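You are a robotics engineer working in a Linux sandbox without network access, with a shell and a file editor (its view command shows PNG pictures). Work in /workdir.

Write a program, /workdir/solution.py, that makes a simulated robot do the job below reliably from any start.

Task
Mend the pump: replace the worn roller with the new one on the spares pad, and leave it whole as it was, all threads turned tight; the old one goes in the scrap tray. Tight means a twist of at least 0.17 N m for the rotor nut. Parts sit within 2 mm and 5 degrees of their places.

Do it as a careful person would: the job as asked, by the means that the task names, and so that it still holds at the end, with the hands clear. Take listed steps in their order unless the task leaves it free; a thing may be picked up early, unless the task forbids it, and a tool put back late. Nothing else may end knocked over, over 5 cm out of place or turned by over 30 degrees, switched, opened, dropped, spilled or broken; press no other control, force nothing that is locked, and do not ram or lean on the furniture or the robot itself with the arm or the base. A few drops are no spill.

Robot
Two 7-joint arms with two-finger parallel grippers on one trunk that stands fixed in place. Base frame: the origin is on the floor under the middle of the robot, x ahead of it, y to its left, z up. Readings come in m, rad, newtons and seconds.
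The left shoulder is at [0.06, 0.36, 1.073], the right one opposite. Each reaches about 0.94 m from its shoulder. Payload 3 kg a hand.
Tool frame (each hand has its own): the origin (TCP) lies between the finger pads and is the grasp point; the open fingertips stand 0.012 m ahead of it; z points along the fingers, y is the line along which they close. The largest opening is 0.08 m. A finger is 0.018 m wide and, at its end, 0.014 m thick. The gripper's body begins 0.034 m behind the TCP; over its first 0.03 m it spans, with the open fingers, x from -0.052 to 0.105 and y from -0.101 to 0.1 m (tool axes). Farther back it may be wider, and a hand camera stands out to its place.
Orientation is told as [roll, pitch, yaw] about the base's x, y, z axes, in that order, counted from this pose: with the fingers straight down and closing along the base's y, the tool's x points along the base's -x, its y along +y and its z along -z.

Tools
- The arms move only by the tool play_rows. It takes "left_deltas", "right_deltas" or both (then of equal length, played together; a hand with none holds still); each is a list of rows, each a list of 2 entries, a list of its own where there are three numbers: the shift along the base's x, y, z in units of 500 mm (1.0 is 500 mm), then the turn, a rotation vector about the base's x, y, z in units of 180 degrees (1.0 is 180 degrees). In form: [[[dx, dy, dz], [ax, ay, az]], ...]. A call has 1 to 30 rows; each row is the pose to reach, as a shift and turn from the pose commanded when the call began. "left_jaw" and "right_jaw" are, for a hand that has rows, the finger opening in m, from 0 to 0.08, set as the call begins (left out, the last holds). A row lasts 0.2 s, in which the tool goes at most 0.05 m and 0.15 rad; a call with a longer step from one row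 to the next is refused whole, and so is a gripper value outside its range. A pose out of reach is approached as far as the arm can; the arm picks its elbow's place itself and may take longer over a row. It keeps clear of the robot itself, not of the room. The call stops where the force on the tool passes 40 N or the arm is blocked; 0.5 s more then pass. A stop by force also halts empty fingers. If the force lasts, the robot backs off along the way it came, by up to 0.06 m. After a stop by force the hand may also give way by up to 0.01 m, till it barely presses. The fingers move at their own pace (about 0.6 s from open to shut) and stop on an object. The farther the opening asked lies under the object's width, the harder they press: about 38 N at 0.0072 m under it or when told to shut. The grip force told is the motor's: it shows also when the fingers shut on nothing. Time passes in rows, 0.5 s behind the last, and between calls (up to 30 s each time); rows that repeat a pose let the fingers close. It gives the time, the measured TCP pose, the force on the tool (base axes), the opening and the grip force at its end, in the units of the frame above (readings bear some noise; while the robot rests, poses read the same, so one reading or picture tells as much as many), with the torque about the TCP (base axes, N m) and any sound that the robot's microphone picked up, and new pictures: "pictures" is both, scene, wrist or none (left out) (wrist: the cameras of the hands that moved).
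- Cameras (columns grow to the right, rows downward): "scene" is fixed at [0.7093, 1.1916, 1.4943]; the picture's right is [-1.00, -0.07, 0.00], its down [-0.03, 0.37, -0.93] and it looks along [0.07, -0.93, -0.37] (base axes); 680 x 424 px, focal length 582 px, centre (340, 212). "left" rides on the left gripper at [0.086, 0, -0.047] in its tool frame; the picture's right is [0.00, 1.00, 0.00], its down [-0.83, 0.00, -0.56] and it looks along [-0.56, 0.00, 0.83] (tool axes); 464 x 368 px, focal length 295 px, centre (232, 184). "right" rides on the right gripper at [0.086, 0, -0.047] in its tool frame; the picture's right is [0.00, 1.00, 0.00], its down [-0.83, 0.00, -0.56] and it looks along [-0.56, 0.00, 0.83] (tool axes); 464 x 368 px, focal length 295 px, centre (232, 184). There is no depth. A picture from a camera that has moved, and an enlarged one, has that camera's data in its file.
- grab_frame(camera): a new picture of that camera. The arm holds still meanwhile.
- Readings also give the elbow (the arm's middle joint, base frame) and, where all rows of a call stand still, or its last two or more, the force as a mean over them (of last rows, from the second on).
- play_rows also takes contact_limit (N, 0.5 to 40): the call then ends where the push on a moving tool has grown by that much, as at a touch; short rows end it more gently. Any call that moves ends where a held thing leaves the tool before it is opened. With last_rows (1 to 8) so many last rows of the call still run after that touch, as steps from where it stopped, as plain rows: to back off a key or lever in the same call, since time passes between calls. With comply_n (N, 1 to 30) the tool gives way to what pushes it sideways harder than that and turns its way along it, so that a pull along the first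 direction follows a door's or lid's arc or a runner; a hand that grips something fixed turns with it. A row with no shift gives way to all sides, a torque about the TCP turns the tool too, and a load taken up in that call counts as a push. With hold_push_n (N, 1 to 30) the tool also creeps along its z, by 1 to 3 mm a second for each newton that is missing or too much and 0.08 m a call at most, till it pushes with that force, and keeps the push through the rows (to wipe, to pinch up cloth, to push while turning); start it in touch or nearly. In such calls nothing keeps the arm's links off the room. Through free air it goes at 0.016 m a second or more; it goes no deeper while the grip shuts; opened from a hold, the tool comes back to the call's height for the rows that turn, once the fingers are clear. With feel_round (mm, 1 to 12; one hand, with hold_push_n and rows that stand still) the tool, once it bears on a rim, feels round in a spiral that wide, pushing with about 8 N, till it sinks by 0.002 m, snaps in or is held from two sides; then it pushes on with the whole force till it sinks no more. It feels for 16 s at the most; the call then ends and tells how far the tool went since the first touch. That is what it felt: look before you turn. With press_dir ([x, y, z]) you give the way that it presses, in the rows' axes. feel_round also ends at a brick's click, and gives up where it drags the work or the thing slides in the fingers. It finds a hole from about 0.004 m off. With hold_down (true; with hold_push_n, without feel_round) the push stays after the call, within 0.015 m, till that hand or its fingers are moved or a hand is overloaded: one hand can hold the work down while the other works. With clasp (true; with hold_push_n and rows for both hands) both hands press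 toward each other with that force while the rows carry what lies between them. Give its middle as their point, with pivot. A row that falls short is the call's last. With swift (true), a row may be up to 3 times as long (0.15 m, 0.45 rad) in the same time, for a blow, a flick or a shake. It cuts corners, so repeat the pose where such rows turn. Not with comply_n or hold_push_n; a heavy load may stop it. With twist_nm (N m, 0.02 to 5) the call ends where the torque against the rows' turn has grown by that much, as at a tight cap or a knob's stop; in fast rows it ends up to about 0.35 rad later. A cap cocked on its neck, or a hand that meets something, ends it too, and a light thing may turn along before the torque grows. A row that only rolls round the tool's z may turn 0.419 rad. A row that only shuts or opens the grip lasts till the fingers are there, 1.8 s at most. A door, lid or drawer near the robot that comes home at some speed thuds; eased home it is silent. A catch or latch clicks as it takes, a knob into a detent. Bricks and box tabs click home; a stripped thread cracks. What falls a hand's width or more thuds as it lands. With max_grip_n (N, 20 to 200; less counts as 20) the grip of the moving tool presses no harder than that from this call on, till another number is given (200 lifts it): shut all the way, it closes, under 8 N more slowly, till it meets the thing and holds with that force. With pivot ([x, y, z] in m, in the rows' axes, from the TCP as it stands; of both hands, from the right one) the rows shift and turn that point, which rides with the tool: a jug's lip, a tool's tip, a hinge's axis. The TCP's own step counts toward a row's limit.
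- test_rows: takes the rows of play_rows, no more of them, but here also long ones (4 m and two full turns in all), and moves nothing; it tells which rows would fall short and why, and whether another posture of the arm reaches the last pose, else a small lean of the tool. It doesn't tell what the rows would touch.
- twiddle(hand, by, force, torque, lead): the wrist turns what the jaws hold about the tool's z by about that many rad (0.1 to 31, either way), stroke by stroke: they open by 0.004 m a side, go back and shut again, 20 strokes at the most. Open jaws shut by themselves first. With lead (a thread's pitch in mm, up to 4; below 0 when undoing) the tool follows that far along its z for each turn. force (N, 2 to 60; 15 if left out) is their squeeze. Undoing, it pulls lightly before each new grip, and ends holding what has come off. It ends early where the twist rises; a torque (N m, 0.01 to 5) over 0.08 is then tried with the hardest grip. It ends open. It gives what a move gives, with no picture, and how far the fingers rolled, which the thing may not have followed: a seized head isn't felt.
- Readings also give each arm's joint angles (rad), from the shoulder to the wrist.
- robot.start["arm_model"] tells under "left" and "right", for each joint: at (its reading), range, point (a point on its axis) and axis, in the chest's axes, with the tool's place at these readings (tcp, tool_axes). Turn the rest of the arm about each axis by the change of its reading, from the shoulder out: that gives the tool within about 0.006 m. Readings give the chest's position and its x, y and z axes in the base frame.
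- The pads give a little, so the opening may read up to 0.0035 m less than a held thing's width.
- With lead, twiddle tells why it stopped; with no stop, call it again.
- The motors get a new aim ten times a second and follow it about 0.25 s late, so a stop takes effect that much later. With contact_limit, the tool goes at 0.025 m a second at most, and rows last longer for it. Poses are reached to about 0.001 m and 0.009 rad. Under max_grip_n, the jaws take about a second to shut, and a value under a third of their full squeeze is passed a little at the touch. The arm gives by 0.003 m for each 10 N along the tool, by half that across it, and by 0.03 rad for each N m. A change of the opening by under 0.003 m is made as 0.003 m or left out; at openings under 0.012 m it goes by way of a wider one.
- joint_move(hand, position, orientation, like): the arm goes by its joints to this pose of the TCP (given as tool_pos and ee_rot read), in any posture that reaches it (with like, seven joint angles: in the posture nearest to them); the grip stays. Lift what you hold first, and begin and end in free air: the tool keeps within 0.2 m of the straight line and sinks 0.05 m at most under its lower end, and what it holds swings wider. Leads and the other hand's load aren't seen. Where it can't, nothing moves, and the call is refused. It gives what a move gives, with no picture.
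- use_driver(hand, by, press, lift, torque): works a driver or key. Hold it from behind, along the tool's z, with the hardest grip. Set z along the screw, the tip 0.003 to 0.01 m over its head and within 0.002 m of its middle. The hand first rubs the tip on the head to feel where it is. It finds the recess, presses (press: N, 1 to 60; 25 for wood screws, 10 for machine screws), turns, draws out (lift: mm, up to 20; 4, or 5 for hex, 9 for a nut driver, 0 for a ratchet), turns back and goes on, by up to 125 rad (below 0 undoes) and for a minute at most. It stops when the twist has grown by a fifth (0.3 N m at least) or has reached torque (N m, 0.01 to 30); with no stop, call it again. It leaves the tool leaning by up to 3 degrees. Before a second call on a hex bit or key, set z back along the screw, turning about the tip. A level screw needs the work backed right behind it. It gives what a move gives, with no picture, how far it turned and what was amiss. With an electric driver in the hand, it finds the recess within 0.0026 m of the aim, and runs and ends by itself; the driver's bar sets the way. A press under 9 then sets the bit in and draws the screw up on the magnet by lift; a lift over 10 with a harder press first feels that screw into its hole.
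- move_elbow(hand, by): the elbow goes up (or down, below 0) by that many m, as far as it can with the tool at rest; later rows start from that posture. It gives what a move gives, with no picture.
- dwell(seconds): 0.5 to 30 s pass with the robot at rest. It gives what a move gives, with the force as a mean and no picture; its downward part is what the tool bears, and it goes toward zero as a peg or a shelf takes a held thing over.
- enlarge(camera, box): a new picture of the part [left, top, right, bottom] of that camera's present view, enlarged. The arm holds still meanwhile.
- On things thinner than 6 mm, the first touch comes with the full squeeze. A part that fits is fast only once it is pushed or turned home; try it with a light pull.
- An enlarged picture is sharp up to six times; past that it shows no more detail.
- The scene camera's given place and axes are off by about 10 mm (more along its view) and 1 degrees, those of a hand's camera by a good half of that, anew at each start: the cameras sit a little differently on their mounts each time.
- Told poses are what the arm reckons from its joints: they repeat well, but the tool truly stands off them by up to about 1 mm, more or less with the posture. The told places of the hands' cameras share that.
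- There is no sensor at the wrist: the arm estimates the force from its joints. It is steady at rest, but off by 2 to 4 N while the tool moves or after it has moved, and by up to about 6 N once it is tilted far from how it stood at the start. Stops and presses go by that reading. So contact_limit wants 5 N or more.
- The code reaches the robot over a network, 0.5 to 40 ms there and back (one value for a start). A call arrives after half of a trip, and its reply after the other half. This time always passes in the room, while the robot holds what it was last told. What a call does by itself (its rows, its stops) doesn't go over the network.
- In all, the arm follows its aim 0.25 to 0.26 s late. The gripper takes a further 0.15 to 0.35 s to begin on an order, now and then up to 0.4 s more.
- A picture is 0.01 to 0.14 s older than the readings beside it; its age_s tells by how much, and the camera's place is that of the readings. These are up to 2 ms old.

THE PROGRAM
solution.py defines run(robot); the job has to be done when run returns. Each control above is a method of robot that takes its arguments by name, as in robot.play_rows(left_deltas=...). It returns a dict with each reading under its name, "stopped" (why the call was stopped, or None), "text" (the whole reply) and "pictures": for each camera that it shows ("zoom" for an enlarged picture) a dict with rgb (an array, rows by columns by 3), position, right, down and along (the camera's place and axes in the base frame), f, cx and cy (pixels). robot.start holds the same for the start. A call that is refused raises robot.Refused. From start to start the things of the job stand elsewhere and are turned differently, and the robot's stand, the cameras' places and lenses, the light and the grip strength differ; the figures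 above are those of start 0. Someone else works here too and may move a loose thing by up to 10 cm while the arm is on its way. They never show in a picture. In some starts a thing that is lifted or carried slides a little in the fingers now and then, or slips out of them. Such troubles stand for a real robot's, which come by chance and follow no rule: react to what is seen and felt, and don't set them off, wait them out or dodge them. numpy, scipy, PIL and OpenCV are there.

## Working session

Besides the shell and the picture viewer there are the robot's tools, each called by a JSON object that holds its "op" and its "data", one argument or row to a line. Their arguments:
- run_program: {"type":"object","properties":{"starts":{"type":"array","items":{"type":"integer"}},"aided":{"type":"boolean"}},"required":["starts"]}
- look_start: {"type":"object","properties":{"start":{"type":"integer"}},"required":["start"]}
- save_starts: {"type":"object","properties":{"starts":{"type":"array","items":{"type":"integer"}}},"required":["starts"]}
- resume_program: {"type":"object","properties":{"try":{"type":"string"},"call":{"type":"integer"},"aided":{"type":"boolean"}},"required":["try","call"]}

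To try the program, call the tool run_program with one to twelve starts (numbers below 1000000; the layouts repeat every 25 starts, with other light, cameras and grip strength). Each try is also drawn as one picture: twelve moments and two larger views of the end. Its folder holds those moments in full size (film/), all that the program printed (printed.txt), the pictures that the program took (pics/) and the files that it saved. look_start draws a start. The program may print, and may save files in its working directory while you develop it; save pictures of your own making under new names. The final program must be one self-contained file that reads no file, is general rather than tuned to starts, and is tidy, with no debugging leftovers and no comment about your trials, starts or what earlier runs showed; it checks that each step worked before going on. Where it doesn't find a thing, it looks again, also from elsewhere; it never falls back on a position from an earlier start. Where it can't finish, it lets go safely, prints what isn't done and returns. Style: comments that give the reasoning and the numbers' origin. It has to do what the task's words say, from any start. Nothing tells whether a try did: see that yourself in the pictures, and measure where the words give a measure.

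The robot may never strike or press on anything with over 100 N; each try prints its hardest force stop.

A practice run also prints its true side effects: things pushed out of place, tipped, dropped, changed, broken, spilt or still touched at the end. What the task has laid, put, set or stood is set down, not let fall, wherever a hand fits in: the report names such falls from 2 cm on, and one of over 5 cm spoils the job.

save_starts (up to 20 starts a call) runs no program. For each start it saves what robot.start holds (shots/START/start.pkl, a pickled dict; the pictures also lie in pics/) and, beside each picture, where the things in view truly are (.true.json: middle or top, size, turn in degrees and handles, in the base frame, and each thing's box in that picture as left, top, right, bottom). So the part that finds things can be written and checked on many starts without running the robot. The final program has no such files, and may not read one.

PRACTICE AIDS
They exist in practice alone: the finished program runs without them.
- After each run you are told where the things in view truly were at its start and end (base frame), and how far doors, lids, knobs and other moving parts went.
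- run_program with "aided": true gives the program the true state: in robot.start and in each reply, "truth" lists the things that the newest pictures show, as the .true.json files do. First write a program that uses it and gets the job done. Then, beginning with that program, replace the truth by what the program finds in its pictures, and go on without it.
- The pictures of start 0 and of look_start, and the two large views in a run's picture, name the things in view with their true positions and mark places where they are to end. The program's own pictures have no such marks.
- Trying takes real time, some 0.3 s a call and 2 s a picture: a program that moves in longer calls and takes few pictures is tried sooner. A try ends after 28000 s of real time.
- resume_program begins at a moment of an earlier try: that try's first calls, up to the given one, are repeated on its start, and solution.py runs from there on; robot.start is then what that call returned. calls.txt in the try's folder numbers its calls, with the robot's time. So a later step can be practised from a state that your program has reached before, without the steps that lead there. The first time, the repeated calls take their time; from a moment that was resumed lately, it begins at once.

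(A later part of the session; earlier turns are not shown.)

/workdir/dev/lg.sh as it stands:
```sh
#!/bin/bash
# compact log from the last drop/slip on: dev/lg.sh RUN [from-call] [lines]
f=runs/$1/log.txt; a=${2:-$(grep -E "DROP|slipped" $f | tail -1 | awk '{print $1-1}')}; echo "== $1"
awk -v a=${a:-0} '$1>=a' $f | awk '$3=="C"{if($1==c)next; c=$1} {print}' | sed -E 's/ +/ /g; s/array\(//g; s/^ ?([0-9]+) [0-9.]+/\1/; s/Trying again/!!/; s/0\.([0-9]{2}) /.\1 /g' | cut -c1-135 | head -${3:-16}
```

```bash
cd /workdir; sed -n 860,1310p dev/sol.py
```

```text
    def rise(self):
        """Go straight up to the safe level, if the hand is under it."""
        if self.hand.tcp[2] < self.safe_level() - 0.003:
            self.hand.move(np.r_[self.hand.tcp[:2], self.safe_level()])

    def travel(self, point, attitude, jaw=None):
        """Go up, across and, ready for a touch, down."""
        self.rise()
        if self.hand.wound_up:
            self.withdraw(self.hand)
        self.hand.move(np.r_[point[:2], max(point[2], self.safe_level())], attitude, jaw)
        if distance(self.hand.tcp, point) > 0.02:
            raise Bumped("the arm fell short of its pose")
        if point[2] < self.safe_level():
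            self.hand.move(point, contact_limit=12)

    def look_from(self, point, yaw=0.0):
        self.travel(point, about_z(yaw), jaw=0.08)
        return self.hand.look()

    # ------------------------------------------------------------ the first look round

    def find_pump(self):
        """Find the pump roughly in the first pictures, or else in others from farther out."""
        grid = Grid((0.7, 0), (0.7, 1.3), 0.004)  # all that the arms reach in front of the robot
        level = self.bench + self.plate.seat
        views = [View(self.robot.start["pictures"][hand.name], hand.camera) for hand in self.hands]
        for aside in (0.2, 0.4, None):
            for view in views:
                view.camera.balance([view])
            score = pump_likeness(views, grid, level)
            # The score is a product of two shares, each of which is well over a quarter at the pump.
            if score.max() > 0.07:
                return self.place_pump(grid.peak(score), 0.0)
            if aside is None:
                raise Stuck("the pump is not in sight")
            for hand in self.hands:
                hand.move(self.at((0.58, hand.side * aside), 0.35), about_z(0))
            views = [hand.look() for hand in self.hands]

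    def place_pump(self, middle, yaw):
        """Note the pump's axis and the rotor's turn, and with them the places of all fitted parts."""
        self.rotor.place, self.rotor.attitude = self.at(middle, self.rotor.seat), about_z(yaw)
        for part in self.fitted:
            part.place, part.attitude = self.seat_of(part), self.rotor.attitude

    def pins(self):
        """The feet of the rotor's pins, the worn roller's first."""
        return self.rotor.place + self.rotor.attitude.apply(PINS)

    def seat_of(self, part):
        """Where the part's underside belongs in the pump. The nut stands higher by the turns that it is undone."""
        if part in (self.worn, self.new):
            return self.at(self.pins()[0], part.seat)
        return self.at(self.rotor.place, part.seat + (part is self.nut) * (THREAD_TURNS - self.engaged) * PITCH)

    def look_round(self, hand):
        self.use(hand)
        return [self.look_from(self.at(self.origin + (ahead, hand.side * aside, 0), height), hand.side * yaw)
                for ahead, aside, height, yaw in SURVEY]

    def survey(self):
        """Find the pump, calibrate the cameras, map the bench, feel its height and choose where to park the parts."""
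        self.find_pump()
        self.origin = pump = self.rotor.place
        # The hand that is nearer to the pump looks last, and so is there to begin.
        self.hands.sort(key=lambda hand: hand.spare_reach(pump))
        self.hand = self.hands[1]
        self.first_views = {hand: self.look_round(hand) for hand in self.hands}
        for hand, views in self.first_views.items():
            hand.camera.balance(views)

        def calibrate_both():
            for hand, views in self.first_views.items():
                if not calibrate(views, Grid(pump + (0, hand.side * 0.22, 0), (0.42, 0.52), 0.001), self.bench):
                    raise Stuck(f"the {hand.name} camera shows too little of the bench to be calibrated")

        calibrate_both()
        views, near = sum(self.first_views.values(), []), Grid(pump, (0.2, 0.2), 0.002)
        self.place_pump(near.peak(pump_likeness(views, near, self.bench + self.plate.seat + 0.005)), 0.0)
        self.map_bench(views)
        self.measure_pump(true_up=False)
        # The knob's top gives the bench's height to a fraction of a millimetre, which sharpens the calibration too.
        self.bench = self.gauge(self.guard, 0.025) - self.guard.seat - self.guard.height
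        calibrate_both()
        self.place_pump(self.rotor.place, 0.0)
        # The new roller is only spotted now, to keep the parked parts away from it. It is examined when it is needed.
        self.new.place = next(iter(self.candidates(self.new, views, {})), self.at(pump, 0))
        for part in (self.guard, self.plate, self.nut):
            grip = Grip(UP * (part.height / 2 - part.grip_height), about_z(0))
            part.spot, _ = self.plan_rest(part, grip, *self.plan_parking(part))

    def map_bench(self, views):
        """Mark the tray, the pad, the bare bench, and the table: the stretch of bench that is safe to work over.

        Beyond the table, except toward the robot, something may stand, such as the leaning leaflet. It is taken to rise
        as steeply as that does (1.4 to 1) from the table's border.
        """
        self.grid = grid = Grid(self.rotor.place + (0.03, 0, 0), (0.56, 1.1), 0.0012)
        self.places = grid.places()
        self.tray = coloured_patch(views, grid, self.bench + 0.6 * TRAY_RIM, RED)
        self.pad = coloured_patch(views, grid, self.bench + PAD_TOP, GREEN)
        bare = bare_bench(views, grid, self.bench)
        known = bare | self.tray | self.pad | (np.abs(self.places - self.rotor.place[:2]).max(axis=2) < 0.1)
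        self.table = grid.room(~(cv2.morphologyEx(np.uint8(known), cv2.MORPH_CLOSE, grid.disc(0.025)) > 0)) > 0.012
        self.bare = bare & self.table
        behind = self.places[..., 0] > self.rotor.place[0] - 0.08
        self.surroundings = 1.4 * np.maximum(grid.room(self.table) - 0.006, 0) * behind

    def find_tray(self):
        """Look at the tray from close by until it is where it was expected: someone may move it."""
        for _ in range(4):
            if self.tray.any():
                middle = self.tray_middle()
                self.choose_hand(middle)
                views = [self.look_from(self.at(middle + (-0.06, self.hand.side * aside, 0), 0.22))
                         for aside in (0, 0.06)]
            else:
                middle, views = None, self.look_round(self.hands[0]) + self.look_round(self.hands[1])
            self.tray = coloured_patch(views, self.grid, self.bench + 0.6 * TRAY_RIM, RED)
            self.tray &= self.tray.sum() * self.grid.cell ** 2 > 0.002  # a fifth of its 0.09 x 0.11 m
            if middle is not None and self.tray.any() and distance(middle, self.tray_middle()) < 0.015:
                return
        raise Stuck("the scrap tray is not to be found")

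    def tray_middle(self):
        return self.at(np.mean(self.places[self.tray], axis=0), TRAY_FLOOR)

    def in_tray(self, part):
        return self.grid.read(self.grid.room(~self.tray), part.middle) > 0.008

    # ------------------------------------------------------------ room for the hand

    def heights(self, without, planned=False):
        """A map of how high things stand on the bench, without one part; `planned` adds the parts' parking spots."""
        tray = self.tray * np.where(self.grid.room(~self.tray) < 0.008, TRAY_RIM, TRAY_FLOOR)
        squared = about_z(wrap(self.rotor.yaw, THIRD)).as_matrix()[:2, :2]
        along, across = np.moveaxis((self.places - self.rotor.place[:2]) @ squared, 2, 0)
        radii, angles = np.hypot(along, across), abs(np.arctan2(across, along))
        # The pump: its base, the rotor's disc, the hose barbs, the track (open in front), the tube with its flared
        # ends, the shaft and the pins.
        shapes = [((abs(along) < 0.075) & (abs(across) < 0.075), self.guard.seat), (radii < 0.06, self.rotor.seat),
                  ((abs(along + 0.08) < 0.011) & (abs(abs(across) - 0.043) < 0.008), 0.04),
                  ((abs(radii - 0.049) < 0.005) & (angles < 2.05), TRACK_TOP),
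                  ((abs(radii - np.interp(angles, (2.1, 2.5), (0.041, 0.049))) < 0.003) & (angles < 2.5), TUBE_TOP),
                  (radii < 0.0055, SHAFT_TOP)]
        shapes += [(distance(self.places, pin) < radius, PIN_TOP)
                   for pin, radius in zip(self.pins(), (0.003, self.new.radius, self.new.radius))]
        for part in self.parts:
            if part is not without:
                radius = max(part.radius, distance(part.place, part.middle) + 0.5 * part.radius)
                shapes.append((distance(self.places, part.middle) < radius, part.top - self.bench))
                if planned and part.spot is not None:
                    shapes.append((distance(self.places, part.spot) < part.radius, part.height + PAD_TOP))
        return np.max([self.surroundings, tray, self.pad * PAD_TOP] + [inside * top for inside, top in shapes], axis=0)

    def best_pose(self, hand, part, costs, *poses, width=None):
        """The index of the cheapest choice whose poses the arm reaches with the hand clear, also when stood off.

        Each of `poses` holds a point and an attitude for every choice. Under 2 mm of clearance rules a choice out.
        Under 16 mm costs extra, as does a pose like one that met something.
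        """
        for points, attitudes in poses:
            costs = np.where(hand.reaches(points, attitudes), costs, np.inf)
            for point, attitude in self.bumps:
                alike = abs((attitude.inv() * attitudes).as_matrix()[:, 1, 1]) > 0.8
                costs += 0.6 * (alike & (np.linalg.norm(points - point, axis=1) < 0.06))
        heights, outline = self.heights(part), hand_outline(part.width if width is None else width)
        outline = np.r_[outline, outline + UP * STAND_OFF]
        maps = [(self.bench + self.grid.swell(heights, margin), price)
                for margin, price in ((0.002, np.inf), (0.005, 0.2), (0.009, 0.1), (0.016, 0.1))]
        least, best = np.inf, None
        # Clearance only adds to the cost, so the dearer choices need no check once a cheap one is found.
        for batch in np.array_split(np.argsort(costs), 1 + len(costs) // 1000):
            if costs[batch].min(initial=np.inf) >= least:
                break
            hands = np.hstack([points[batch, None] + outline @ attitudes[batch].inv().as_matrix()
                               for points, attitudes in poses])
            totals = costs[batch]
            for tops, price in maps:
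                totals[(hands[..., 2] < self.grid.read(tops, hands) + 0.0005).any(axis=1)] += price
            if totals.min() < least:
                least, best = totals.min(), batch[totals.argmin()]
        if best is None:
            raise Crowded(part)
        print(f"P {part.name}", *(f"{np.round(p[best], 3)} {np.round(a[best].as_euler('ZYX', degrees=True))}" for p, a in poses), f"cost {costs[best]:.2f} {least:.2f}")  #DEV
        return best

    def plan_grip(self, hand, part):
        """The TCP and attitude at which to take a loose part, from along its axis if there is room for that.

        The fingers close across the axis, but the hand may slant about their line: so a part that lies on its side or
        stands beside the pump can be taken too, and set down upright elsewhere. Costs are in radians of slant.
        """
        slant = 180 if part.tumbles else 90 if part.keyed and not part.face_down else 35
        slants, spins = ([90], (90, -90)) if part.endwise else (np.arange(-slant, slant + 1, 5), [0])
        headings = np.pi / 6 + np.arange(6) * np.pi / 3 if part.face_down else YAWS - part.yaw
        depths = PAD_MIDDLE + np.arange(4) * 0.0017  # in a tight place, the very fingertips will do
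        yaws, slants, spins, backs = pairings(headings, np.radians(slants), np.radians(spins), depths)
        # A face-down plate is taken at a corner and the opposite side, which puts the pads 7 mm toward that corner.
        if part.face_down:
            pads = PINS[abs(towards(yaws + np.pi / 2) @ PINS.T).argmax(axis=1)] / 4 + 0.005 * UP
        elif part.endwise:
            pads = UP * part.height / 2
        else:
            pads = np.outer(part.grip_height - PAD_MIDDLE + 0.005 * part.keyed * abs(np.sin(slants)), UP)
        attitudes = part.attitude * Rotation.from_euler("ZYZ", np.c_[yaws, slants + np.pi * part.face_down, spins])
        wrists = attitudes.apply(UP)
        points = part.place + part.attitude.apply(pads) + backs[:, None] * wrists
        # Any slant means a second grip later, and the hand may lean 60 degrees at most.
        costs = (abs(wrap(slants, np.pi) if part.reversible else slants) + 0.3 * (slants != 0) + 40 * backs
                 + 0.02 * attitudes.magnitude() + np.where(wrists[:, 2] < 0.5, np.inf, 0))
        best = self.best_pose(hand, part, costs, (points, attitudes))
        return points[best], attitudes[best]

    def choose_grip(self, part):
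        """Plan a grip for the hand at work or else the other. A part that has rolled to a wall is taken by its ends."""
        for hand in sorted(self.hands, key=lambda hand: hand is not self.hand):
            for part.endwise in {False, part.tumbles}:
                with suppress(Crowded):
                    pose = self.plan_grip(hand, part)
                    self.use(hand)
                    return pose
        raise Crowded(part)

    def plan_drag(self, part):
        """The TCP and attitude at which shut fingertips bear on a part's top, and the way to pull it into the open.

        The way may lead over a step of a few millimetres, but not off the pump or the table; a part on its side would
        roll out from under the fingers, so it goes only along its axis. What counts is the room that is gained: up to
        4 cm from anything for the fingers, and up to 11 cm from tall things for the hand.
        """
        grid, foot = self.grid, 2 * part.middle[2] - part.top - self.bench
        steps = self.heights(part) - foot
        headings, lengths = pairings(YAWS, (0.015, 0.03, 0.05, 0.08))
        ways = lengths[:, None] * towards(headings)
        paths = part.middle + ways[:, None] * np.linspace(0, 1, 12)[:, None]
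        widths = grid.read(grid.room((steps > 0.005) | (steps < -0.02) | ~self.table), paths)
        rooms = grid.read(2 * np.minimum(grid.room(steps > 0.005), 0.04) + np.minimum(grid.room(steps > 0.04), 0.11),
                          paths)
        gains = rooms[:, -1] - rooms[:, 0]
        # The part may begin in touch with something, but has to get clear of it as it goes.
        needed = np.minimum(widths[:, :1] + 0.2 * distance(paths, part.middle), part.radius) - 0.002
        useful = ((gains > 0.005) & (widths >= needed).all(axis=1)
                  & ((abs(part.axis[2]) > 0.7) | (abs(towards(headings) @ part.axis) > 0.9)))
        # The hand leans a little or much, and bears on the part with the lower edge of the fingertips.
        yaws, pitches, sideways = pairings(YAWS, np.radians((-30, -15, -2, 2, 15, 30, 45)), (-0.01, 0, 0.01))
        attitudes = Rotation.from_euler("ZY", np.c_[yaws, pitches])
        tips = np.c_[0.008 * np.sign(pitches), sideways, np.full(len(yaws), -FINGERTIP)]
        points = np.r_[part.middle[:2], part.top] - attitudes.apply(tips)
        i, j = pairings(np.flatnonzero(useful), np.arange(len(points)))
        rubbing = np.maximum(part.radius + 0.001 - widths, 0).mean(axis=1)
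        costs = ((3 * lengths + 500 * rubbing - 20 * gains)[i]
                 + (0.5 * abs(pitches) + 20 * abs(sideways) + 0.02 * abs(yaws))[j])
        poses = [(points[j] + share * ways[i], attitudes[j]) for share in (0, 0.5, 1)]
        best = self.best_pose(self.hand, part, costs, *poses, width=-JAW_MARGIN)
        return points[j[best]], attitudes[j[best]], ways[i[best]]

    def plan_rest(self, part, grip, spots, prices):
        """The spot and the hand's attitude at which to set a part down, upright if the grip allows it.

        A roller may stand on either end. A part rights itself from well inside its tipping angle (37 degrees for a
        roller, 45 for the nut). Otherwise it is laid on its side or, failing that, upside down. So that each new grip
        turns it further, the next one is planned along, leaning as far as the bench lets the hand: 45 degrees with the
        camera up, 30 with it down.
        """
        yaws, pitches, sides, leans = pairings(YAWS, np.radians(np.arange(-60, 61, 5)), (0, np.pi),
                                               np.radians((0, 45, -30)))
        attitudes = Rotation.from_euler("ZY", np.c_[yaws, pitches])
        axes = (attitudes * grip.attitude).apply(UP)
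        if part.reversible:
            axes *= np.where(axes[:, 2:] < -0.5, -1, 1)
        tilts = angle_between(axes, UP)
        upright = tilts < (0.6 if part is self.nut else 0.4)
        lying = part.tumbles & (abs(tilts - np.pi / 2) < 0.27)
        headings = np.where(lying, np.arctan2(axes[:, 1], axes[:, 0]), yaws)
        rests = np.where(lying[:, None], towards(headings), np.sign(axes[:, 2:]) * UP)
        retakes = Rotation.from_euler("ZY", np.c_[headings + sides, leans])
        slants = angle_between(retakes.apply(UP), rests)
        useful = (upright | lying | (tilts > np.pi - 0.1)) & ((leans == 0) | (slants < angle_between(UP, rests)))
        i, j = pairings(np.arange(len(spots)), np.flatnonzero(useful))
        costs = 0.02 * (abs(yaws) + abs(pitches)) + 2 * angle_between(axes, rests) + ~upright + 3 * slants
        middles = spots[i] + UP * part.half_height(axes[j])[:, None]
        pads = spots[i] + (UP * part.half_height(rests)[:, None]
                           + rests * (part.grip_height - PAD_MIDDLE - part.height / 2))[j]
        poses = [(middles - attitudes[j].apply(grip.middle), attitudes[j])]
        if part is not self.worn:  # that one need not be turned further
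            poses.append((pads + retakes[j].apply(UP * FINGERTIP), retakes[j]))
        best = self.best_pose(self.hand, part, costs[j] + prices[i], *poses)
        return spots[i[best]], attitudes[j[best]]

    def plan_parking(self, part):
        """Free spots for a part, and a cost for each.

        A good spot is near the pump, in reach of the hand that will take the part on from there, away from the table's
        border, and far enough from the other things for the hand to get at each (farther for the tall guard).
        """
        heights, grid = self.heights(part, planned=True), self.grid
        spots = []
        for floor, ground, margin in ((0, self.bare, part.radius + 0.008),
                                      (PAD_TOP, self.pad, max(0.025, 0.7 * part.radius))):
            fits = (grid.room(~ground) > margin) & (grid.room(heights > floor + 0.001) > part.radius + 0.008)
            spots.append(np.insert(self.places[::7, ::7][fits[::7, ::7]], 2, self.bench + floor, axis=1))
        spots = np.concatenate(spots)
        if not len(spots):
            raise Stuck(f"there is no room on the bench for the {part.name}")
        others = [other.spot if other in self.fitted else other.place for other in self.parts if other is not part]
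        others = [place for place in (*others, self.rotor.place) if place is not None]
        others += [self.tray_middle()] if self.tray.any() else []
        apart = part.radius + (0.13 if part is self.guard else 0.06)
        hands = self.hands_at(self.tray_middle() if part is self.worn and self.tray.any() else self.rotor.place)
        spare = np.max([hand.spare_reach(spots + UP * (part.height + 0.04)) for hand in hands], axis=0)
        costs = (distance(spots, self.rotor.place) + (spare < 0.005) * (1 - 30 * spare)
                 + 4 * np.maximum(0.07 - grid.read(grid.room(~self.table), spots), 0)
                 + 5 * sum(np.maximum(apart - distance(spots, place), 0) for place in others))
        # All of the cheapest are kept and ever fewer of the others, since turning a part may need a far, open spot.
        chosen = np.argsort(costs)[np.unique(np.geomspace(1, len(costs), 300).astype(int)) - 1]
        return spots[chosen], costs[chosen]

    # ------------------------------------------------------------ finding parts

    def view_point(self, part):
        """From this height over a part the camera sees it whole, beside the fingers."""
        return np.r_[part.middle[:2], max(part.top + 0.055, self.safe_level())]

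    def close_up(self, part, doubt):
        reach = np.abs(part.rims[..., :2]).max()
        return self.hand.look_at(part.place + part.axis * part.rims[..., 2].mean(), reach + doubt + 0.012)

    def measure(self, part, doubt):
        """Correct a part's place from one picture, its height and tilt being known. Returns whether it is there."""
        doubts = (doubt, doubt, 0, 0, 0, 0.15 * part.keyed)
        match, _, place, attitude = fit([self.close_up(part, doubt)], part, part.place, part.attitude, doubts)
        print(f"M {part.name} {np.round(place, 4)} d{np.round((place - part.place)[:2] * 1000, 1)} yaw {lean_and_yaw(attitude)[1]:.3f} q{match:.2f}")  #DEV
        if match >= MATCH:
            part.place, part.attitude = place, attitude
        return match >= MATCH

    def examine(self, part):
        """Find a part's whole pose near its believed place, from two views 90 degrees apart. Returns the match."""
        x, y, _ = self.rotor.place - part.middle
        # Close to the pump, the camera is turned to the outer side, so that the pump does not hide the part.
        heading = np.clip(np.arctan2(y, x), -1.2, 1.2) * (0.06 < np.hypot(x, y) < 0.14)
        point = self.view_point(part)
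        inward = (self.hand.shoulder - point) / distance(self.hand.shoulder, point) * (1, 1, 0)
        point += inward * np.clip(-self.hand.spare_reach(point), 0, 0.07)
        views = []
        for yaw in (0.8, -0.8):
            self.travel(point, about_z(heading + yaw), jaw=0.08)
            views.append(self.close_up(part, 0.018))
        return self.recognise(part, views)

    def likely_poses(self, part, views):
        """Yield (match, place, attitude) for the part as standing, as tilted and as lying in four directions."""
        level, spin, pivot = about_z(part.yaw), THIRD / 2 * part.keyed, part.rims[..., 2].mean() * UP
        guesses = [(level, 0), (level, 0.55)]
        if part not in (self.guard, self.rotor):
            guesses += [(Rotation.from_euler("ZY", (heading, 1.4)), 0.45) for heading in np.arange(4) * np.pi / 4]
        for attitude, tilt in guesses:
            start = part.place + part.attitude.apply(pivot) - attitude.apply(pivot)
            *_, place, attitude = fit(views, part, start, attitude, (0.016, 0.016, 0.016, tilt, tilt, spin))
            # The nut and the plate look much the same either way up, so both ways are fitted closely and compared.
            twins = [(place, attitude), (place + 2 * attitude.apply(pivot), attitude * FLIP)]
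            twins = [fit(views, part, *pose, (0.004, 0.004, 0.004, tilt / 3, tilt / 3, spin / 4))
                     for pose in twins[:2 if part in (self.nut, self.plate) else 1]]
            *_, place, attitude = max(twins, key=lambda twin: twin.evidence)
            self.last_log.append("/".join(f"{100 * t.match:.0f}:{t.evidence:.0f}" for t in twins))  #DEV
            if attitude.apply(UP)[2] > 0.99:
                place, attitude = place + attitude.apply(pivot) - pivot, about_z(lean_and_yaw(attitude)[1])
            # A fit that is free to tilt always matches a little better, which is allowed for.
            yield max(twin.match for twin in twins) - 0.06 * (tilt > 0), place, attitude

    def recognise(self, part, views):
        """Take the best likely pose in which the part neither floats nor sinks. Returns its match, or zero."""
        heights = self.heights(part)
        support = self.grid.swell(heights * self.table, part.radius + 0.004)
        best = MATCH + 0.05, None, None
        self.last_log = []  #DEV
        for match, place, attitude in self.likely_poses(part, views):
            middle = place + attitude.apply(UP) * part.height / 2
            foot = middle[2] - part.half_height(attitude.apply(UP)) - self.bench
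            sunk = (place + attitude.apply(part.rims[:, 0, :3]))[:, 2].min() < self.bench - 0.007
            match -= 0.3 * (sunk or foot > self.grid.read(support, middle) + 0.006)
            if match > best[0]:
                floor = self.grid.read(heights, middle)
                stands = abs(attitude.apply(UP)[2]) > 0.99 and abs(floor - foot) < 0.006
                best = match, middle + UP * (floor - foot) * stands, attitude
            if best[0] > 0.72:  # most of the outline fits, so the other poses need no trying
                break
        match, middle, attitude = best
        print(f"E {part.name}", *self.last_log, middle is not None and (np.round(middle, 4), np.round(attitude.apply(UP), 2)))  #DEV
        if middle is None:
            return 0
        # The two sound rollers in the pump look just like the new one.
        if part is self.new and np.linalg.norm(self.pins()[1:] + UP * part.height / 2 - middle, axis=1).min() < 0.015:
            return 0
        if part.reversible and attitude.apply(UP)[2] < 0:
            attitude = attitude * FLIP
        part.put(middle, attitude)
        return match

    def candidates(self, part, views, earlier):
        """Up to five places in reach that look like the part, the likeliest first."""
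        grid = Grid(self.origin + (0.03, 0, 0), (0.5, 1.0), 0.0015)
        places = grid.places()
        above = np.insert(places, 2, self.bench + 0.1, axis=2).reshape(-1, 3)
        spare = np.max([hand.spare_reach(above) for hand in self.hands], axis=0).reshape(grid.shape)
        allowed = self.grid.read(self.grid.room(self.table) < 0.04, places) & (spare > -0.1)
        # It may rest on the bench, on the tray, or on any level of the pump.
        feet = self.bench + np.array([0, 0.015, 0.03, 0.05, 0.063, 0.08, 0.095, 0.11])
        scores = [likeness(views, grid, part, foot) for foot in feet]
        if part is self.new:
            for other in self.parts[:-1]:
                allowed &= distance(places, other.middle) > other.radius + 0.005
            allowed &= distance(places[:, :, None], self.pins()[1:]).min(axis=2) > 0.012
        if earlier and part is self.new:
            feet = np.r_[feet, self.bench, self.bench + 0.05]
            scores += [2 * novelty(earlier, grid, foot + part.radius) for foot in feet[-2:]]
        floor = self.bench + self.grid.read(self.grid.swell(self.heights(part) * self.table, part.radius), places)
        scores = np.array([score * (allowed & (score > 0.2) & (foot < floor + 0.02))
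                           for score, foot in zip(scores, feet)])
        # At first, what lies near its last place is preferred.
        if part is self.lost and not earlier:
            scores /= 1 + distance(places, part.place) / 0.2
        found = []
        while len(found) < 5 and scores.any():
            found.append(np.r_[grid.peak(scores.max(axis=0)), feet[scores.max(axis=(1, 2)).argmax()]])
            print(f"C {part.name} {np.round(found[-1], 3)} {scores.max():.2f}")  #DEV
            scores[:, distance(places, found[-1]) < 0.025] = 0
        return found

    def places_to_try(self, part):
        """Yield places that look like the part: round its last place, then on one half of the bench, then the other."""
        last, earlier, tried = part.place, {}, []
        views = [self.look_from(self.at(last - (0.05, 0, 0), 0.3), yaw) for yaw in (-1, 0, 1)]
        for hand in (None, *sorted(self.hands, key=lambda hand: hand.side * (self.origin[1] - last[1]))):
            if hand:
                earlier.update(zip(self.look_round(hand), self.first_views[hand]))
            for place in self.candidates(part, views + list(earlier), earlier) + [self.seat_of(part), last]:
                if all(np.linalg.norm(place - other) > 0.012 for other in tried):
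                    tried.append(place)
                    yield place

    def search(self, part):
        """Look for a part until it is found for sure. A poorer match is taken only if nothing better turns up."""
        self.lost, best = part, (0, part.place, part.attitude)
        for place in self.places_to_try(part):
            part.place, part.attitude = place, about_z(part.yaw)
            self.choose_hand(place)
            best = max(best, (self.examine(part), part.place, part.attitude), key=lambda find: find[0])
            if best[0] > SURE_MATCH:
```

```bash
cd /workdir; sed -n 1310,1800p dev/sol.py
```

```text
            if best[0] > SURE_MATCH:
                break
        match, part.place, part.attitude = best
        if not match:
            raise Stuck(f"the {part.name} is not to be found")
        self.lost = None
        self.choose_hand(part.place)

    def locate(self, part):
        """Find a loose part: where it is believed to be, or else anywhere."""
        # By leaning the hand, an arm gains about 7 cm of reach; only beyond that is the other one called.
        if self.hand.spare_reach(part.place + UP * part.grip_height) < -0.07:
            self.choose_hand(part.place)
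        if part is self.lost or self.examine(part) <= SURE_MATCH:
            self.search(part)

    def measure_pump(self, true_up=True):
        """Measure the pump's axis and the rotor's turn on the topmost part. It stands loose, so each step does so.

        Once for each hand, it is also measured with the hand turned half round. An error of the camera's mount turns
        with the hand, so half of the difference is that error.
        """
        hand = self.hand
        top = next((part for part in (self.guard, self.nut, self.plate) if part in self.fitted), self.rotor)
        yaw, places = wrap(self.rotor.yaw, THIRD), []
        for turn in [np.pi] * (true_up and not hand.trued) + [0]:
            self.travel(self.view_point(top), about_z(yaw + turn), jaw=0.08)
            if not self.measure(top, 0.014):
                if not self.examine(top):
                    self.search(top)
                self.place_pump(top.place, (top if top.keyed else self.rotor).yaw)
                raise Mishap("the pump is not quite where it was")
            places.append(top.place)
        if len(places) == 2:
            error = (hand.whole_attitude * hand.attitude.inv()).apply(places[0] - places[1]) / 2
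            print("true", np.round(error * 1000, 2))  #DEV
            hand.camera.mount[:3] += hand.whole_view.told_axes.inv().apply(error)
            hand.trued = True
        self.place_pump(np.mean(places, axis=0), (top if top.keyed else self.rotor).yaw)
        self.pump_hand = hand

    # ------------------------------------------------------------ handling parts

    def gauge(self, part, doubt=0.012, force=10):
        """Feel the height of a part's top with the fingers nearly shut, after pressing on it with this force."""
        hand, top = self.hand, part.place + UP * (part.height + FINGERTIP)
        self.travel(top + UP * doubt, hand.aim, jaw=0.012)
        if hand.feel_to(top - UP * doubt):
            hand.press(force)
        level = hand.tcp[2] - FINGERTIP
        print(f"G {part.name} {level:.4f} {hand.reading.get('heard')}")  #DEV
        hand.move(top + UP * doubt)
        return level

    def close_on(self, part, opening=0.0):
        """Shut the fingers, and check by their opening that they hold the part: the pads give by up to 3.5 mm."""
        hand = self.hand
        hand.set_jaws(opening)
        if not (part.width - 0.004 < hand.read("finger_gap") < part.width + 0.003 and hand.read("finger_force") > 5):
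            print("gap", hand.read("finger_gap"), hand.read("finger_force"))  #DEV
            self.release(part)
            raise Mishap(f"the fingers missed the {part.name}")

    def release(self, part):
        self.hand.holding = None
        self.hand.set_jaws(part.width + JAW_MARGIN)
        part.endwise = False

    def pick(self, part):
        """Take a part off the pump or up from where it lies."""
        if part not in self.fitted:
            self.locate(part)
        # A nut that has dropped back onto the shaft may have caught the thread again, so it has to be undone.
        if part is self.nut and distance(part.place, self.rotor.place) < 0.004:
            return self.unscrew()
        if part in self.fitted:
            point, attitude = part.place + UP * part.grip_height, about_z(wrap(self.rotor.yaw, np.pi))
        else:
            point, attitude = self.choose_grip(part)
        hand, back, offset = self.hand, attitude.apply(UP), point - part.place
        self.travel(point + back * STAND_OFF, attitude, jaw=part.width + JAW_MARGIN)
        # Someone may have moved it meanwhile. But if this look fails twice where the part has just been seen from
        # above, then it is this look that is at fault, as in deep shade.
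        if not self.measure(part, 0.005) and np.linalg.norm(part.middle - self.missed_at) > 0.003:
            self.missed_at = part.middle
            raise Mishap(f"the {part.name} is no longer where it was")
        point = part.place + offset
        hand.settle(point + back * (FINGERTIP + 0.011))
        if hand.feel_to(point, force=10) and np.linalg.norm(hand.tcp - point) > 0.003:
            raise Bumped(f"the fingers met something at the {part.name}")
        self.close_on(part)
        self.take(part, point)

    def take(self, part, point):
        """Note how the gripped part sits in the hand, and lift it: straight off its pin or shaft, if it is on one."""
        hand = self.hand
        hand.holding = part
        self.grip = Grip(hand.aim.inv().apply(part.middle - point), hand.aim.inv() * part.attitude)
        self.strays = [stray for stray in self.strays if stray is not part]
        if part in self.fitted:
            self.fitted.remove(part)
            hand.move(self.at(hand.tcp, part.entry + 0.004 + part.grip_height))
        self.rise()

    def set_down(self, part, spots, prices):
        """Lower the held part until it touches, and only then let go."""
        spot, attitude = self.plan_rest(part, self.grip, spots, prices)
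        hand, resting = self.hand, attitude * self.grip.attitude
        middle = spot + UP * part.half_height(resting.apply(UP))
        point = middle - attitude.apply(self.grip.middle)
        self.travel(point + UP * 0.018, attitude)
        hand.feel_to(point - UP * 0.008)
        if hand.tcp[2] > point[2] + 0.013:
            raise Bumped(f"the {part.name} did not come to rest where it should")
        if resting.apply(UP)[2] > 0.9:
            middle, resting = spot + UP * part.height / 2, about_z(lean_and_yaw(resting)[1])
        part.put(middle, resting)
        part.spot = None
        self.release(part)
        self.rise()

    def hand_over(self, part):
        """Turn a face-down plate over: one hand holds it up on edge, and the other takes it by its hub from behind."""
        giver, taker = sorted(self.hands, key=lambda hand: hand is not self.hand)
        meeting = self.at((self.rotor.place[0] - 0.15, 0), 0.32)  # between the shoulders, well above everything
        facing = Rotation.from_euler("x", -giver.side * np.pi / 2)
        giver.move(np.r_[giver.tcp[:2], meeting[2]])
        giver.move(meeting, facing)
        giver.settle(meeting)
        middle, attitude = meeting + facing.apply(self.grip.middle), facing * self.grip.attitude
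        axis = attitude.apply(UP)
        point = middle + axis * (part.grip_height - part.height / 2)
        crosswise = Rotation.from_euler("ZYZ", (np.arctan2(axis[1], axis[0]), np.pi / 2, np.pi))
        taker.move(point + axis * 0.07, crosswise, jaw=part.diameter + JAW_MARGIN)
        taker.settle(point + axis * 0.025)
        taker.feel_to(point, force=10)
        self.hand, giver.holding = taker, None
        part.put(middle, attitude)
        self.take(part, point)
        try:
            taker.set_jaws(0)
        finally:
            giver.set_jaws(0.08)
            giver.move(meeting - axis * 0.06)
            self.withdraw(giver)

    def park(self, part):
        if part.face_down:
            self.hand_over(part)
        self.set_down(part, *self.plan_parking(part))

    def twist_in_hand(self, part):
        """The held plate's turn against the hand: the grip may twist it, and its holes allow under 2 degrees."""
        hand, attitude = self.hand, self.hand.attitude * self.grip.attitude
        place = hand.tcp - UP * part.grip_height
        match, _, _, fitted = fit([hand.look_at(place, 0.05)], part, place, attitude, (0.004, 0.004, 0.007, 0, 0, 0.2))
        print(f"H {np.degrees(lean_and_yaw(attitude.inv() * fitted)[1]):.1f} {np.round((_ - place) * 1000, 1)} q{match:.2f}")  #DEV
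        return wrap(lean_and_yaw(fitted if match >= MATCH else attitude)[1] - hand.yaw)

    def lower_onto_pump(self, part, attitude):
        """Bring the held part down onto its pin or shaft, by feel.

        A push of 12 N lets the chamfers draw it in. The nut gets that only while it stands on the shaft's tip, not
        once it has met the thread. A part that stops over 1 cm short has missed.
        """
        hand, seated = self.hand, self.seat_of(part) + UP * (part.height / 2 - self.grip.middle[2])
        above = seated + UP * (part.entry + self.bench - self.seat_of(part)[2] + 0.01)
        self.travel(above, attitude)
        if part.keyed:
            attitude = about_z(hand.yaw + wrap(self.rotor.yaw - self.twist_in_hand(part) - hand.yaw, THIRD))
        hand.settle(above, attitude)
        for _ in range(3):
            if not hand.feel_to(seated - UP * 0.006):
                raise Mishap(f"the {part.name} met nothing at its seat")
            touched = hand.tcp[2]
            if part is not self.nut or touched > seated[2] + 0.003:
                hand.press(12)
            print(f"L {part.name} {(touched - seated[2]) * 1000:.1f} {(hand.tcp[2] - seated[2]) * 1000:.1f}")  #DEV
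            if hand.tcp[2] < seated[2] + 0.002 or hand.tcp[2] > touched - 0.001:
                break
        # If the roller still stands on top of its pin, the hand feels round for the bore.
        if hand.tcp[2] > seated[2] + 0.01 and part is self.new:
            hand.press(12, feel_round=3)
            print("FEEL", hand.reading["stopped"], hand.tcp - seated)  #DEV
        if hand.tcp[2] > seated[2] + 0.01:
            raise Mishap(f"the {part.name} stopped {(hand.tcp[2] - seated[2]) * 1000:.0f} mm short of its seat")

    def let_go_on_pump(self, part):
        self.release(part)
        self.fitted.append(part)
        self.place_pump(self.rotor.place, self.rotor.yaw)

    def check_seated(self, part):
        """Feel whether a fitted part stands at its height, within the 2 mm that the job allows.

        The guard snaps in under some 24 N. Until then it stands only 1 mm proud, so without the sound of the snap its
        height has to be nearly exact. A roller would be just as high beside its pin, so it is also looked at.
        """
        hand = self.hand
        proud = self.gauge(part, force=30 if part is self.guard else 10) - self.bench - part.seat - part.height
        if part is self.guard:
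            fault = abs(proud) > (0.0018 if "snap" in hand.heard else 0.0005)
        else:
            fault = abs(proud) > 0.0018
        if part is self.new and not fault:
            self.measure_pump()
            fault = not self.measure(part, 0.004) or distance(part.place, self.seat_of(part)) > 0.003
        if fault:
            self.fitted.remove(part)
            self.strays.append(part)
            part.place = part.place + UP * proud
            raise Mishap(f"the {part.name} is not home on its seat")

    # ------------------------------------------------------------ the nut's thread

    def comes_free(self):
        """Pull the gripped nut by 3 mm. A free nut follows; on its thread, only the arm gives, by under 1 mm."""
        start = self.hand.tcp[2]
        self.hand.shift(0.003, 2)
        free = self.hand.tcp[2] - start > 0.0015
        print(f"pull {(self.hand.tcp[2] - start) * 1000:.1f} {self.hand.read('wrist_force')[2]}")  #DEV
        self.hand.shift(-0.003, 2)
        return free

    def grip_nut(self, roll, opening=0.0):
        """Wind the open hand to this angle of the wrist, and take the nut where it stands on the shaft."""
        hand, nut = self.hand, self.nut
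        nut.place, nut.attitude = self.seat_of(nut), about_z(0)
        point = nut.place + UP * nut.grip_height
        if np.linalg.norm(hand.tcp - point) > 0.008:
            self.travel(point + UP * (FINGERTIP + 0.008), about_z(0), jaw=nut.width + JAW_MARGIN)
            hand.move(point, contact_limit=10)
        hand.roll(roll - hand.wrist_roll, 0)
        hand.settle(point)
        self.close_on(nut, opening)
        return point

    def unscrew(self):
        """Undo the nut in strokes of the wrist's whole range, rising with the thread, until it comes free."""
        low, high = self.hand.roll_range + (0.2, -0.2)
        for _ in range(2 * THREAD_TURNS + 3):
            point = self.grip_nut(low)
            turns = min((high - low) / (2 * np.pi), self.engaged)
            self.hand.roll(high - low, turns * PITCH)
            self.engaged -= turns
            if self.engaged <= 0 and self.comes_free():
                return self.take(self.nut, point)
            self.release(self.nut)
        raise Stuck("the rotor nut does not come off")

    def start_thread(self):
        """Set the nut on the shaft and give it one stroke, then check by a pull that it has caught."""
        hand, nut = self.hand, self.nut
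        low, high = hand.roll_range + (0.2, -0.2)
        self.engaged = 0
        self.travel(self.at(self.rotor.place, 0.16), about_z(0))
        hand.roll(high - hand.wrist_roll, 0)
        self.lower_onto_pump(nut, hand.aim)
        hand.shift(-0.001)  # a light push, so that the thread takes
        turns = (high - low) / (2 * np.pi)
        hand.roll(low - high, -turns * PITCH)
        if self.comes_free():
            raise Mishap("the rotor nut did not take the thread")
        self.engaged = turns
        self.let_go_on_pump(nut)

    def tighten(self):
        """Run the nut down with a light grip to half a turn short of its seat, then turn it tight.

        The torque reading is uncertain by as much as the 0.17 N m that is asked, so the fingers serve as a slipping
        clutch: at their full 32 to 45 N they slip on the nut at about 0.01 N m per newton, which is twice that and does
        the thread no harm. After each such stroke a short, slow one checks that the nut resists, and the nut counts as
        tight once it has done so twice running.
        """
        hand, nut = self.hand, self.nut
        low, high = hand.roll_range + (0.2, -0.2)
        while self.engaged < THREAD_TURNS - 0.6:
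            turns = min((high - low) / (2 * np.pi), THREAD_TURNS - 0.5 - self.engaged)
            self.grip_nut(high, nut.width - 0.004)
            hand.roll(-2 * np.pi * turns, -turns * PITCH)
            self.release(nut)
            self.engaged += turns
        resisted = False
        for _ in range(8):
            self.grip_nut(high - 0.8)
            hand.roll(-2.8, 0, step=0.1)
            self.release(nut)
            self.close_on(nut)
            stopped = hand.roll(-0.7, 0, step=0.05, twist_nm=0.25)
            print(f"T {0:.2f} {stopped[:60]} f{hand.read('finger_force')} {hand.read('torque')[2]}")  #DEV
            self.release(nut)
            self.engaged = THREAD_TURNS
            if resisted and stopped:
                return
            resisted = bool(stopped)
        raise Mishap("the rotor nut does not come tight")

    # ------------------------------------------------------------ the steps

    def take_off(self, part):
        if part in self.fitted:
            self.choose_hand(self.rotor.place, self.hands_at(self.rotor.place))
            self.measure_pump()
            self.pick(part)
            self.park(part)

    def spot_worn_roller(self):
        """Name the rotor's turn so that its first pin is the one that carries the brown, scored roller."""
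        view = self.look_from(self.at(self.rotor.place - (0.03, 0, 0), 0.2))
        grid = Grid(self.rotor.place, (0.16, 0.16), 0.001)
        wear = grid.read(likeness([view], grid, self.worn, self.worn.place[2]), self.pins())
        print("W", np.round(wear, 2))  #DEV
        self.place_pump(self.rotor.place, self.rotor.yaw + THIRD * wear.argmax())

    def scrapped(self):
        """Find the worn roller, once it is off its pin, and tell whether it is in the tray."""
        self.locate(self.worn)
        return self.in_tray(self.worn)

    def scrap_worn(self):
        """Stand the worn roller in the middle of the tray, and look that it is there."""
        worn = self.worn
        self.find_tray()
        if worn in self.fitted:
            self.choose_hand(self.tray_middle(), self.hands_at(self.rotor.place))
            self.measure_pump()
            self.spot_worn_roller()
        elif self.scrapped():
            return  # it slipped right over the tray, and so is where it belongs
        self.pick(worn)
        self.set_down(worn, self.tray_middle()[None], np.zeros(1))
        self.find_tray()
        if not self.scrapped():
            raise Mishap("the worn roller is not in the scrap tray")

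    def put_on(self, part):
        """Fit a part. It must be held straight, by the hand that measured the pump; any other grip only parks it."""
        # What lies under it may have come off again, to make room for a part that fell into the pump.
        under = {self.plate: self.new, self.nut: self.plate}.get(part)
        if under and under not in self.fitted:
            self.put_on(under)
        if part not in self.fitted:
            self.choose_hand(part.place, self.hands_at(self.rotor.place))
            self.measure_pump()
            self.pick(part)
            if not (self.grip.straight and self.hand is self.pump_hand):
                raise Mishap(f"the {part.name} has to be set down and taken squarely")
            self.hand.heard = ""
            if part is self.nut:
                self.start_thread()
            else:
                yaw = wrap(self.rotor.yaw, np.pi)
                # The plate and the guard go back turned as they were, or a third of a turn on if the wrist needs it.
                if not part.tumbles:
                    yaw = wrap(self.rotor.yaw, THIRD) - lean_and_yaw(self.grip.attitude)[1]
                    if not self.hand.reaches(self.seat_of(part) + UP * part.grip_height, about_z(yaw)):
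                        yaw = wrap(yaw, THIRD)
                self.lower_onto_pump(part, about_z(yaw))
                self.let_go_on_pump(part)
        if part is self.nut:
            self.tighten()
        self.check_seated(part)

    def drag_clear(self, part):
        """Pull a part into the open. A push of 7 N takes it along, as the fingers grip better than the bench."""
        self.choose_hand(part.place)
        point, attitude, way = self.plan_drag(part)
        self.travel(point + UP * 0.025, attitude, jaw=0)
        self.hand.feel_to(point - UP * 0.008)
        self.hand.go(self.hand.tcp + way, None, 0.004, hold_push_n=7, press_dir=[0, 0, -1])
        print("D", np.round(way * 1000), np.round((self.hand.tcp - point) * 1000), self.hand.reading["stopped"])  #DEV
        self.rise()
        part.place = part.place + way

    def clear_away_from(self, part):
        """Have the part's nearest neighbour parked elsewhere: for a small part, that may be the pump's topmost one.

        Beyond 12 cm nothing is in the hand's way, and it is no use to move the same neighbour twice.
        """
        self.strays += [part] * (part not in self.strays)
        staying = self.strays + self.cleared + self.fitted[:-1 if part.tumbles else None]
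        gaps = {other: distance(other.middle, part.middle) - other.radius
                for other in self.parts if other not in staying and not self.in_tray(other)}
        if min(gaps.values(), default=np.inf) > 0.12:
            raise Stuck(f"the {part.name} lies where the hand can't get at it")
        self.cleared.append(min(gaps, key=gaps.get))
        self.strays.append(self.cleared[-1])

    def recover(self, mishap):
        """Get back to a state from which any step can begin: the hand empty and high, and every loose part parked."""
        hand = self.hand
        if isinstance(mishap, Bumped):
            self.bumps.append((hand.tcp, hand.attitude))
        if isinstance(mishap, Slipped):
            self.lost = part = hand.holding
            self.release(part)
            part.place, part.attitude = self.at(hand.tcp, 0), about_z(0 if part.face_down else part.yaw)
            self.strays += [part] * (part is not self.worn)  # the worn roller goes straight on to the tray
        self.rise()
        if isinstance(mishap, Crowded) and not hand.holding:
            try:
                self.drag_clear(mishap.part)
            except Crowded:
                self.clear_away_from(mishap.part)
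        while self.hand.holding or self.strays:
            if not self.hand.holding:
                self.pick(self.strays[-1])
            self.park(self.hand.holding)

    def attempt(self, step, *arguments):
        """Do a step, recovering after each mishap. A dropped part can take several attempts to stand upright again."""
        mishap = None
        for _ in range(20):
            try:
                if mishap:
                    self.recover(mishap)
                return step(*arguments)
            except Mishap as error:
                print(f"Trying again: {error}.")
                mishap = error
        raise Stuck(str(mishap))

    def stand_clear(self):
        """Set down whatever is still held, over the table, and draw the hand back."""
        hand = self.hand or self.hands[0]
        try:
            if hand.holding:
                nearest = self.grid.peak(np.where(self.table, -distance(self.places, hand.tcp), -np.inf))
                hand.move(np.r_[nearest, hand.tcp[2]])
                hand.go(self.at(nearest, 0), None, 0.005, contact_limit=7)
                self.release(hand.holding)
            self.withdraw(hand)
        except (Mishap, self.robot.Refused) as reason:
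            hand.holding = None
            print(f"The hand could not be drawn back: {reason}.")

    def steps(self):
        return [("find the pump and the things round it", self.survey),
                ("take the guard off", self.take_off, self.guard),
                ("undo the rotor nut", self.take_off, self.nut),
                ("take the rotor plate off", self.take_off, self.plate),
                ("put the worn roller in the scrap tray", self.scrap_worn),
                ("fit the new roller", self.put_on, self.new),
                ("refit the rotor plate", self.put_on, self.plate),
                ("refit and tighten the rotor nut", self.put_on, self.nut),
                ("refit the guard", self.put_on, self.guard)]


def run(robot):
    job = Job(robot)
    robot.job = job  #DEV
    steps = job.steps()
    try:
        while steps:
            robot.tag = steps[0][0]  #DEV
            job.attempt(*steps[0][1:])
            steps.pop(0)
        print("The pump is mended.")
    except Exception as reason:  # whatever stops the job, the hand must not be left holding a part
        if not isinstance(reason, (Stuck, robot.Refused)): raise  #DEV
        print(f"Stopped: {reason}. Not done: {'; '.join(step[0] for step in steps)}.")
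    job.stand_clear()
```

```bash
cd /workdir; dev/lg.sh 054_start201 425 70 | cut -c1-220
```

```text
== 054_start201
425 S [-0.3 -0.2 -0.4]
428 DROP rotor nut [-0.005 0.019 0.145]
429 !!: the rotor nut slipped out of the fingers.
446 E rotor nut 0:7/0:9 0:14/0:12 0:12/0:10 0:12/0:9 0:8/0:9 0:12/0:10 False
446 true [0.689, 0.037, 0.933] tilt 90 yaw 10.0 REJECTED
452 E rotor nut 0:3/0:2 0:9/0:10 0:9/0:7 0:10/0:9 0:10/0:9 0:10/0:10 False
452 true [0.689, 0.037, 0.933] tilt 90 yaw 10.0 REJECTED
482 C rotor nut [0.689 0.038 .92 ] 0.27
492 E rotor nut 17:10/26:14 36:13/32:15 33:15/35:13 30:13/45:11 42:16/39:13 38:15/36:11 False
492 true [0.689, 0.037, 0.933] tilt 90 yaw 10.0 REJECTED
522 C rotor nut [0.689 0.038 .92 ] 0.28
522 Stopped: the rotor nut is not to be found. Not done: refit and tighten the rotor nut; refit the guard.
999 rss 547 MB
```

```bash
cd /workdir; dev/lg.sh 054_start203 440 70 | cut -c1-220; ls runs/054_start203 runs/054_start203/film
```

```text
== 054_start203
441 DROP rotor nut [0.132 0.061 0.099]
442 !!: the rotor nut slipped out of the fingers.
453 C rotor nut [0.892 0.183 0.871] 0.61
459 E rotor nut 60:20/78:28 ([0.8949, 0.1826, 0.8777]), [ 0., 0., -1.]))
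459 true [0.895, 0.181, 0.877] tilt 180 yaw -98.0 ok
459 P rotor nut [0.887 0.182 0.887] [-173. 40. 0.] cost 3.29 3.29
463 M rotor nut [0.8946 0.1824 0.8847] d[-0.3 -0.2] yaw 1.717 q0.75
465 S [0.6 0.2 0.2]
467 S [0.6 0.2 0.2]
469 S [-0.5 -0.4 0.2]
470 !!: the fingers met something at the rotor nut.
478 E rotor nut 62:20/81:29 ([0.8951, 0.1825, 0.8777]), [ 0., 0., -1.]))
478 true [0.895, 0.181, 0.877] tilt 180 yaw -98.0 ok
478 P rotor nut [0.889 0.186 0.888] [-33. -35. 0.] cost 3.33 3.53
482 M rotor nut [0.8954 0.1823 0.8847] d[ 0.3 -0.2] yaw 1.717 q0.72
484 S [ 0.2 0.4 -0.3]
486 gap 0.0 27.4
487 !!: the fingers missed the rotor nut.
494 E rotor nut 73:20/78:28 ([0.9094, 0.1721, 0.8777]), [ 0., 0., -1.]))
494 true [0.909, 0.171, 0.877] tilt 180 yaw -130.0 ok
494 P rotor nut [0.901 .17 0.886] [-163. 45. 0.] cost 3.80 3.90
496 !!: stopped in row 3 (left hand): the arm was blocked (forearm on something outside); the commanded pose is now the measured one.
505 E rotor nut 69:20/73:29 ([0.9097, 0.1721, 0.8777]), [ 0., 0., -1.]))
505 true [0.909, 0.171, 0.877] tilt 180 yaw -130.0 ok
505 P rotor nut [0.902 .17 0.886] [-163. 45. 0.] cost 4.40 4.50
507 !!: stopped in row 3 (left hand): the arm was blocked (forearm on something outside); the commanded pose is now the measured one.
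515 E rotor nut 56:20/69:28 41:19/51:22 61:23/52:20 61:22/42:20 49:22/57:20 62:21/52:22 ([0.9092, 0.1722, 0.8777]), [ 0., 0., -1.]))
515 true [0.909, 0.171, 0.877] tilt 180 yaw -130.0 ok
515 P rotor nut [0.903 0.171 0.886] [-173. 35. -0.] cost 4.51 4.61
519 M rotor nut [0.9093 0.1721 0.8847] d[ 0.1 -0.1] yaw 1.717 q0.79
520 !!: stopped in row 1 (left hand): the arm was blocked (forearm on something outside); the commanded pose is now the measured one.
528 E rotor nut 53:20/73:28 ([0.9094, 0.1722, 0.8777]), [ 0., 0., -1.]))
528 true [0.909, 0.171, 0.877] tilt 180 yaw -130.0 ok
528 P rotor nut [0.903 0.171 0.886] [-173. 35. -0.] cost 5.11 5.21
532 M rotor nut [0.909 0.1721 0.8847] d[-0.3 -0.1] yaw 1.717 q0.79
533 !!: stopped in row 1 (left hand): the arm was blocked (forearm on something outside); the commanded pose is now the measured one.
541 E rotor nut 59:20/72:28 57:20/44:22 58:23/51:20 57:22/48:21 72:28/55:21 52:20/50:22 ([0.9091, 0.1719, 0.8777]), [ 0., 0., -1.]))
541 true [0.909, 0.171, 0.877] tilt 180 yaw -130.0 ok
541 P rotor nut [0.903 0.171 0.886] [-173. 35. -0.] cost 5.71 5.81
545 M rotor nut [0.9093 0.172 0.8847] d[0.2 0.1] yaw 1.717 q0.83
546 !!: stopped in row 1 (left hand): the arm was blocked (forearm on something outside); the commanded pose is now the measured one.
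554 E rotor nut 62:20/72:28 57:20/49:22 61:23/52:20 55:22/51:20 48:22/57:20 53:20/55:23 ([0.9093, 0.172 , 0.8777]), [ 0., 0., -1.]))
554 true [0.909, 0.171, 0.877] tilt 180 yaw -130.0 ok
554 P rotor nut [0.903 0.171 0.886] [-173. 35. -0.] cost 6.31 6.41
556 !!: stopped in row 3 (left hand): the arm was blocked (forearm on something outside); the commanded pose is now the measured one.
564 E rotor nut 55:20/72:28 59:20/49:22 62:22/60:20 58:22/55:19 72:28/48:20 57:20/46:22 ([0.9094, 0.1721, 0.8777]), [ 0., 0., -1.]))
564 true [0.909, 0.171, 0.877] tilt 180 yaw -130.0 ok
564 P rotor nut [0.903 0.171 0.886] [-173. 35. -0.] cost 6.91 7.01
566 !!: stopped in row 3 (left hand): the arm was blocked; the commanded pose is now the measured one.
574 E rotor nut 60:21/78:28 ([0.9096, 0.1719, 0.8777]), [ 0., 0., -1.]))
574 true [0.909, 0.171, 0.877] tilt 180 yaw -130.0 ok
574 P rotor nut [0.904 0.171 0.886] [-173. 35. -0.] cost 7.51 7.61
576 !!: stopped in row 3 (left hand): the arm was blocked (forearm on something outside); the commanded pose is now the measured one.
585 E rotor nut 57:20/68:28 59:20/50:21 51:22/61:21 56:22/49:20 45:21/53:20 57:20/50:21 ([0.909 , 0.1719, 0.8777]), [ 0., 0., -1.]))
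585 true [0.909, 0.171, 0.877] tilt 180 yaw -130.0 ok
585 P rotor nut [0.906 0.172 0.886] [ 7. -20. -0.] cost 7.65 7.85
589 M rotor nut [0.9085 0.1717 0.8847] d[-0.5 -0.2] yaw 1.717 q0.63
591 S [-0.2 0.5 -0.4]
593 S [ 0.3 -0.3 -0.2]
594 !!: the fingers met something at the rotor nut.
601 E rotor nut 54:20/72:28 55:21/51:22 51:22/65:21 53:22/47:19 77:28/53:18 59:21/53:22 ([0.9094, 0.172 , 0.8777]), [ 0., 0., -1.]))
601 true [0.909, 0.171, 0.877] tilt 180 yaw -130.0 ok
601 P rotor nut [0.903 0.171 0.886] [-173. 35. -0.] cost 8.71 8.81
605 M rotor nut [0.9093 0.1723 0.8847] d[-0.1 0.3] yaw 1.717 q0.87
606 !!: stopped in row 1 (left hand): the arm was blocked (forearm on something outside); the commanded pose is now the measured one.
614 E rotor nut 52:20/72:28 65:21/47:22 55:23/57:20 58:22/48:19 75:29/53:20 59:21/50:22 ([0.9093, 0.172 , 0.8777]), [ 0., 0., -1.]))
614 true [0.909, 0.171, 0.877] tilt 180 yaw -130.0 ok
614 P rotor nut [0.903 0.171 0.886] [-173. 35. -0.] cost 9.31 9.41
618 M rotor nut [0.9093 0.1717 0.8847] d[ 0.1 -0.3] yaw 1.717 q0.83
619 !!: stopped in row 1 (left hand): the arm was blocked (forearm on something outside); the commanded pose is now the measured one.
runs/054_start203:
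calls.txt
data.pkl
film
film.png
live.txt
log.txt
pics
printed.txt
solution.py

runs/054_start203/film:
00_0s.png
01_38s.png
02_92s.png
03_148s.png
04_211s.png
05_305s.png
06_472s.png
07_650s.png
08_801s.png
09_950s.png
10_1174s.png
11_1321s.png
```

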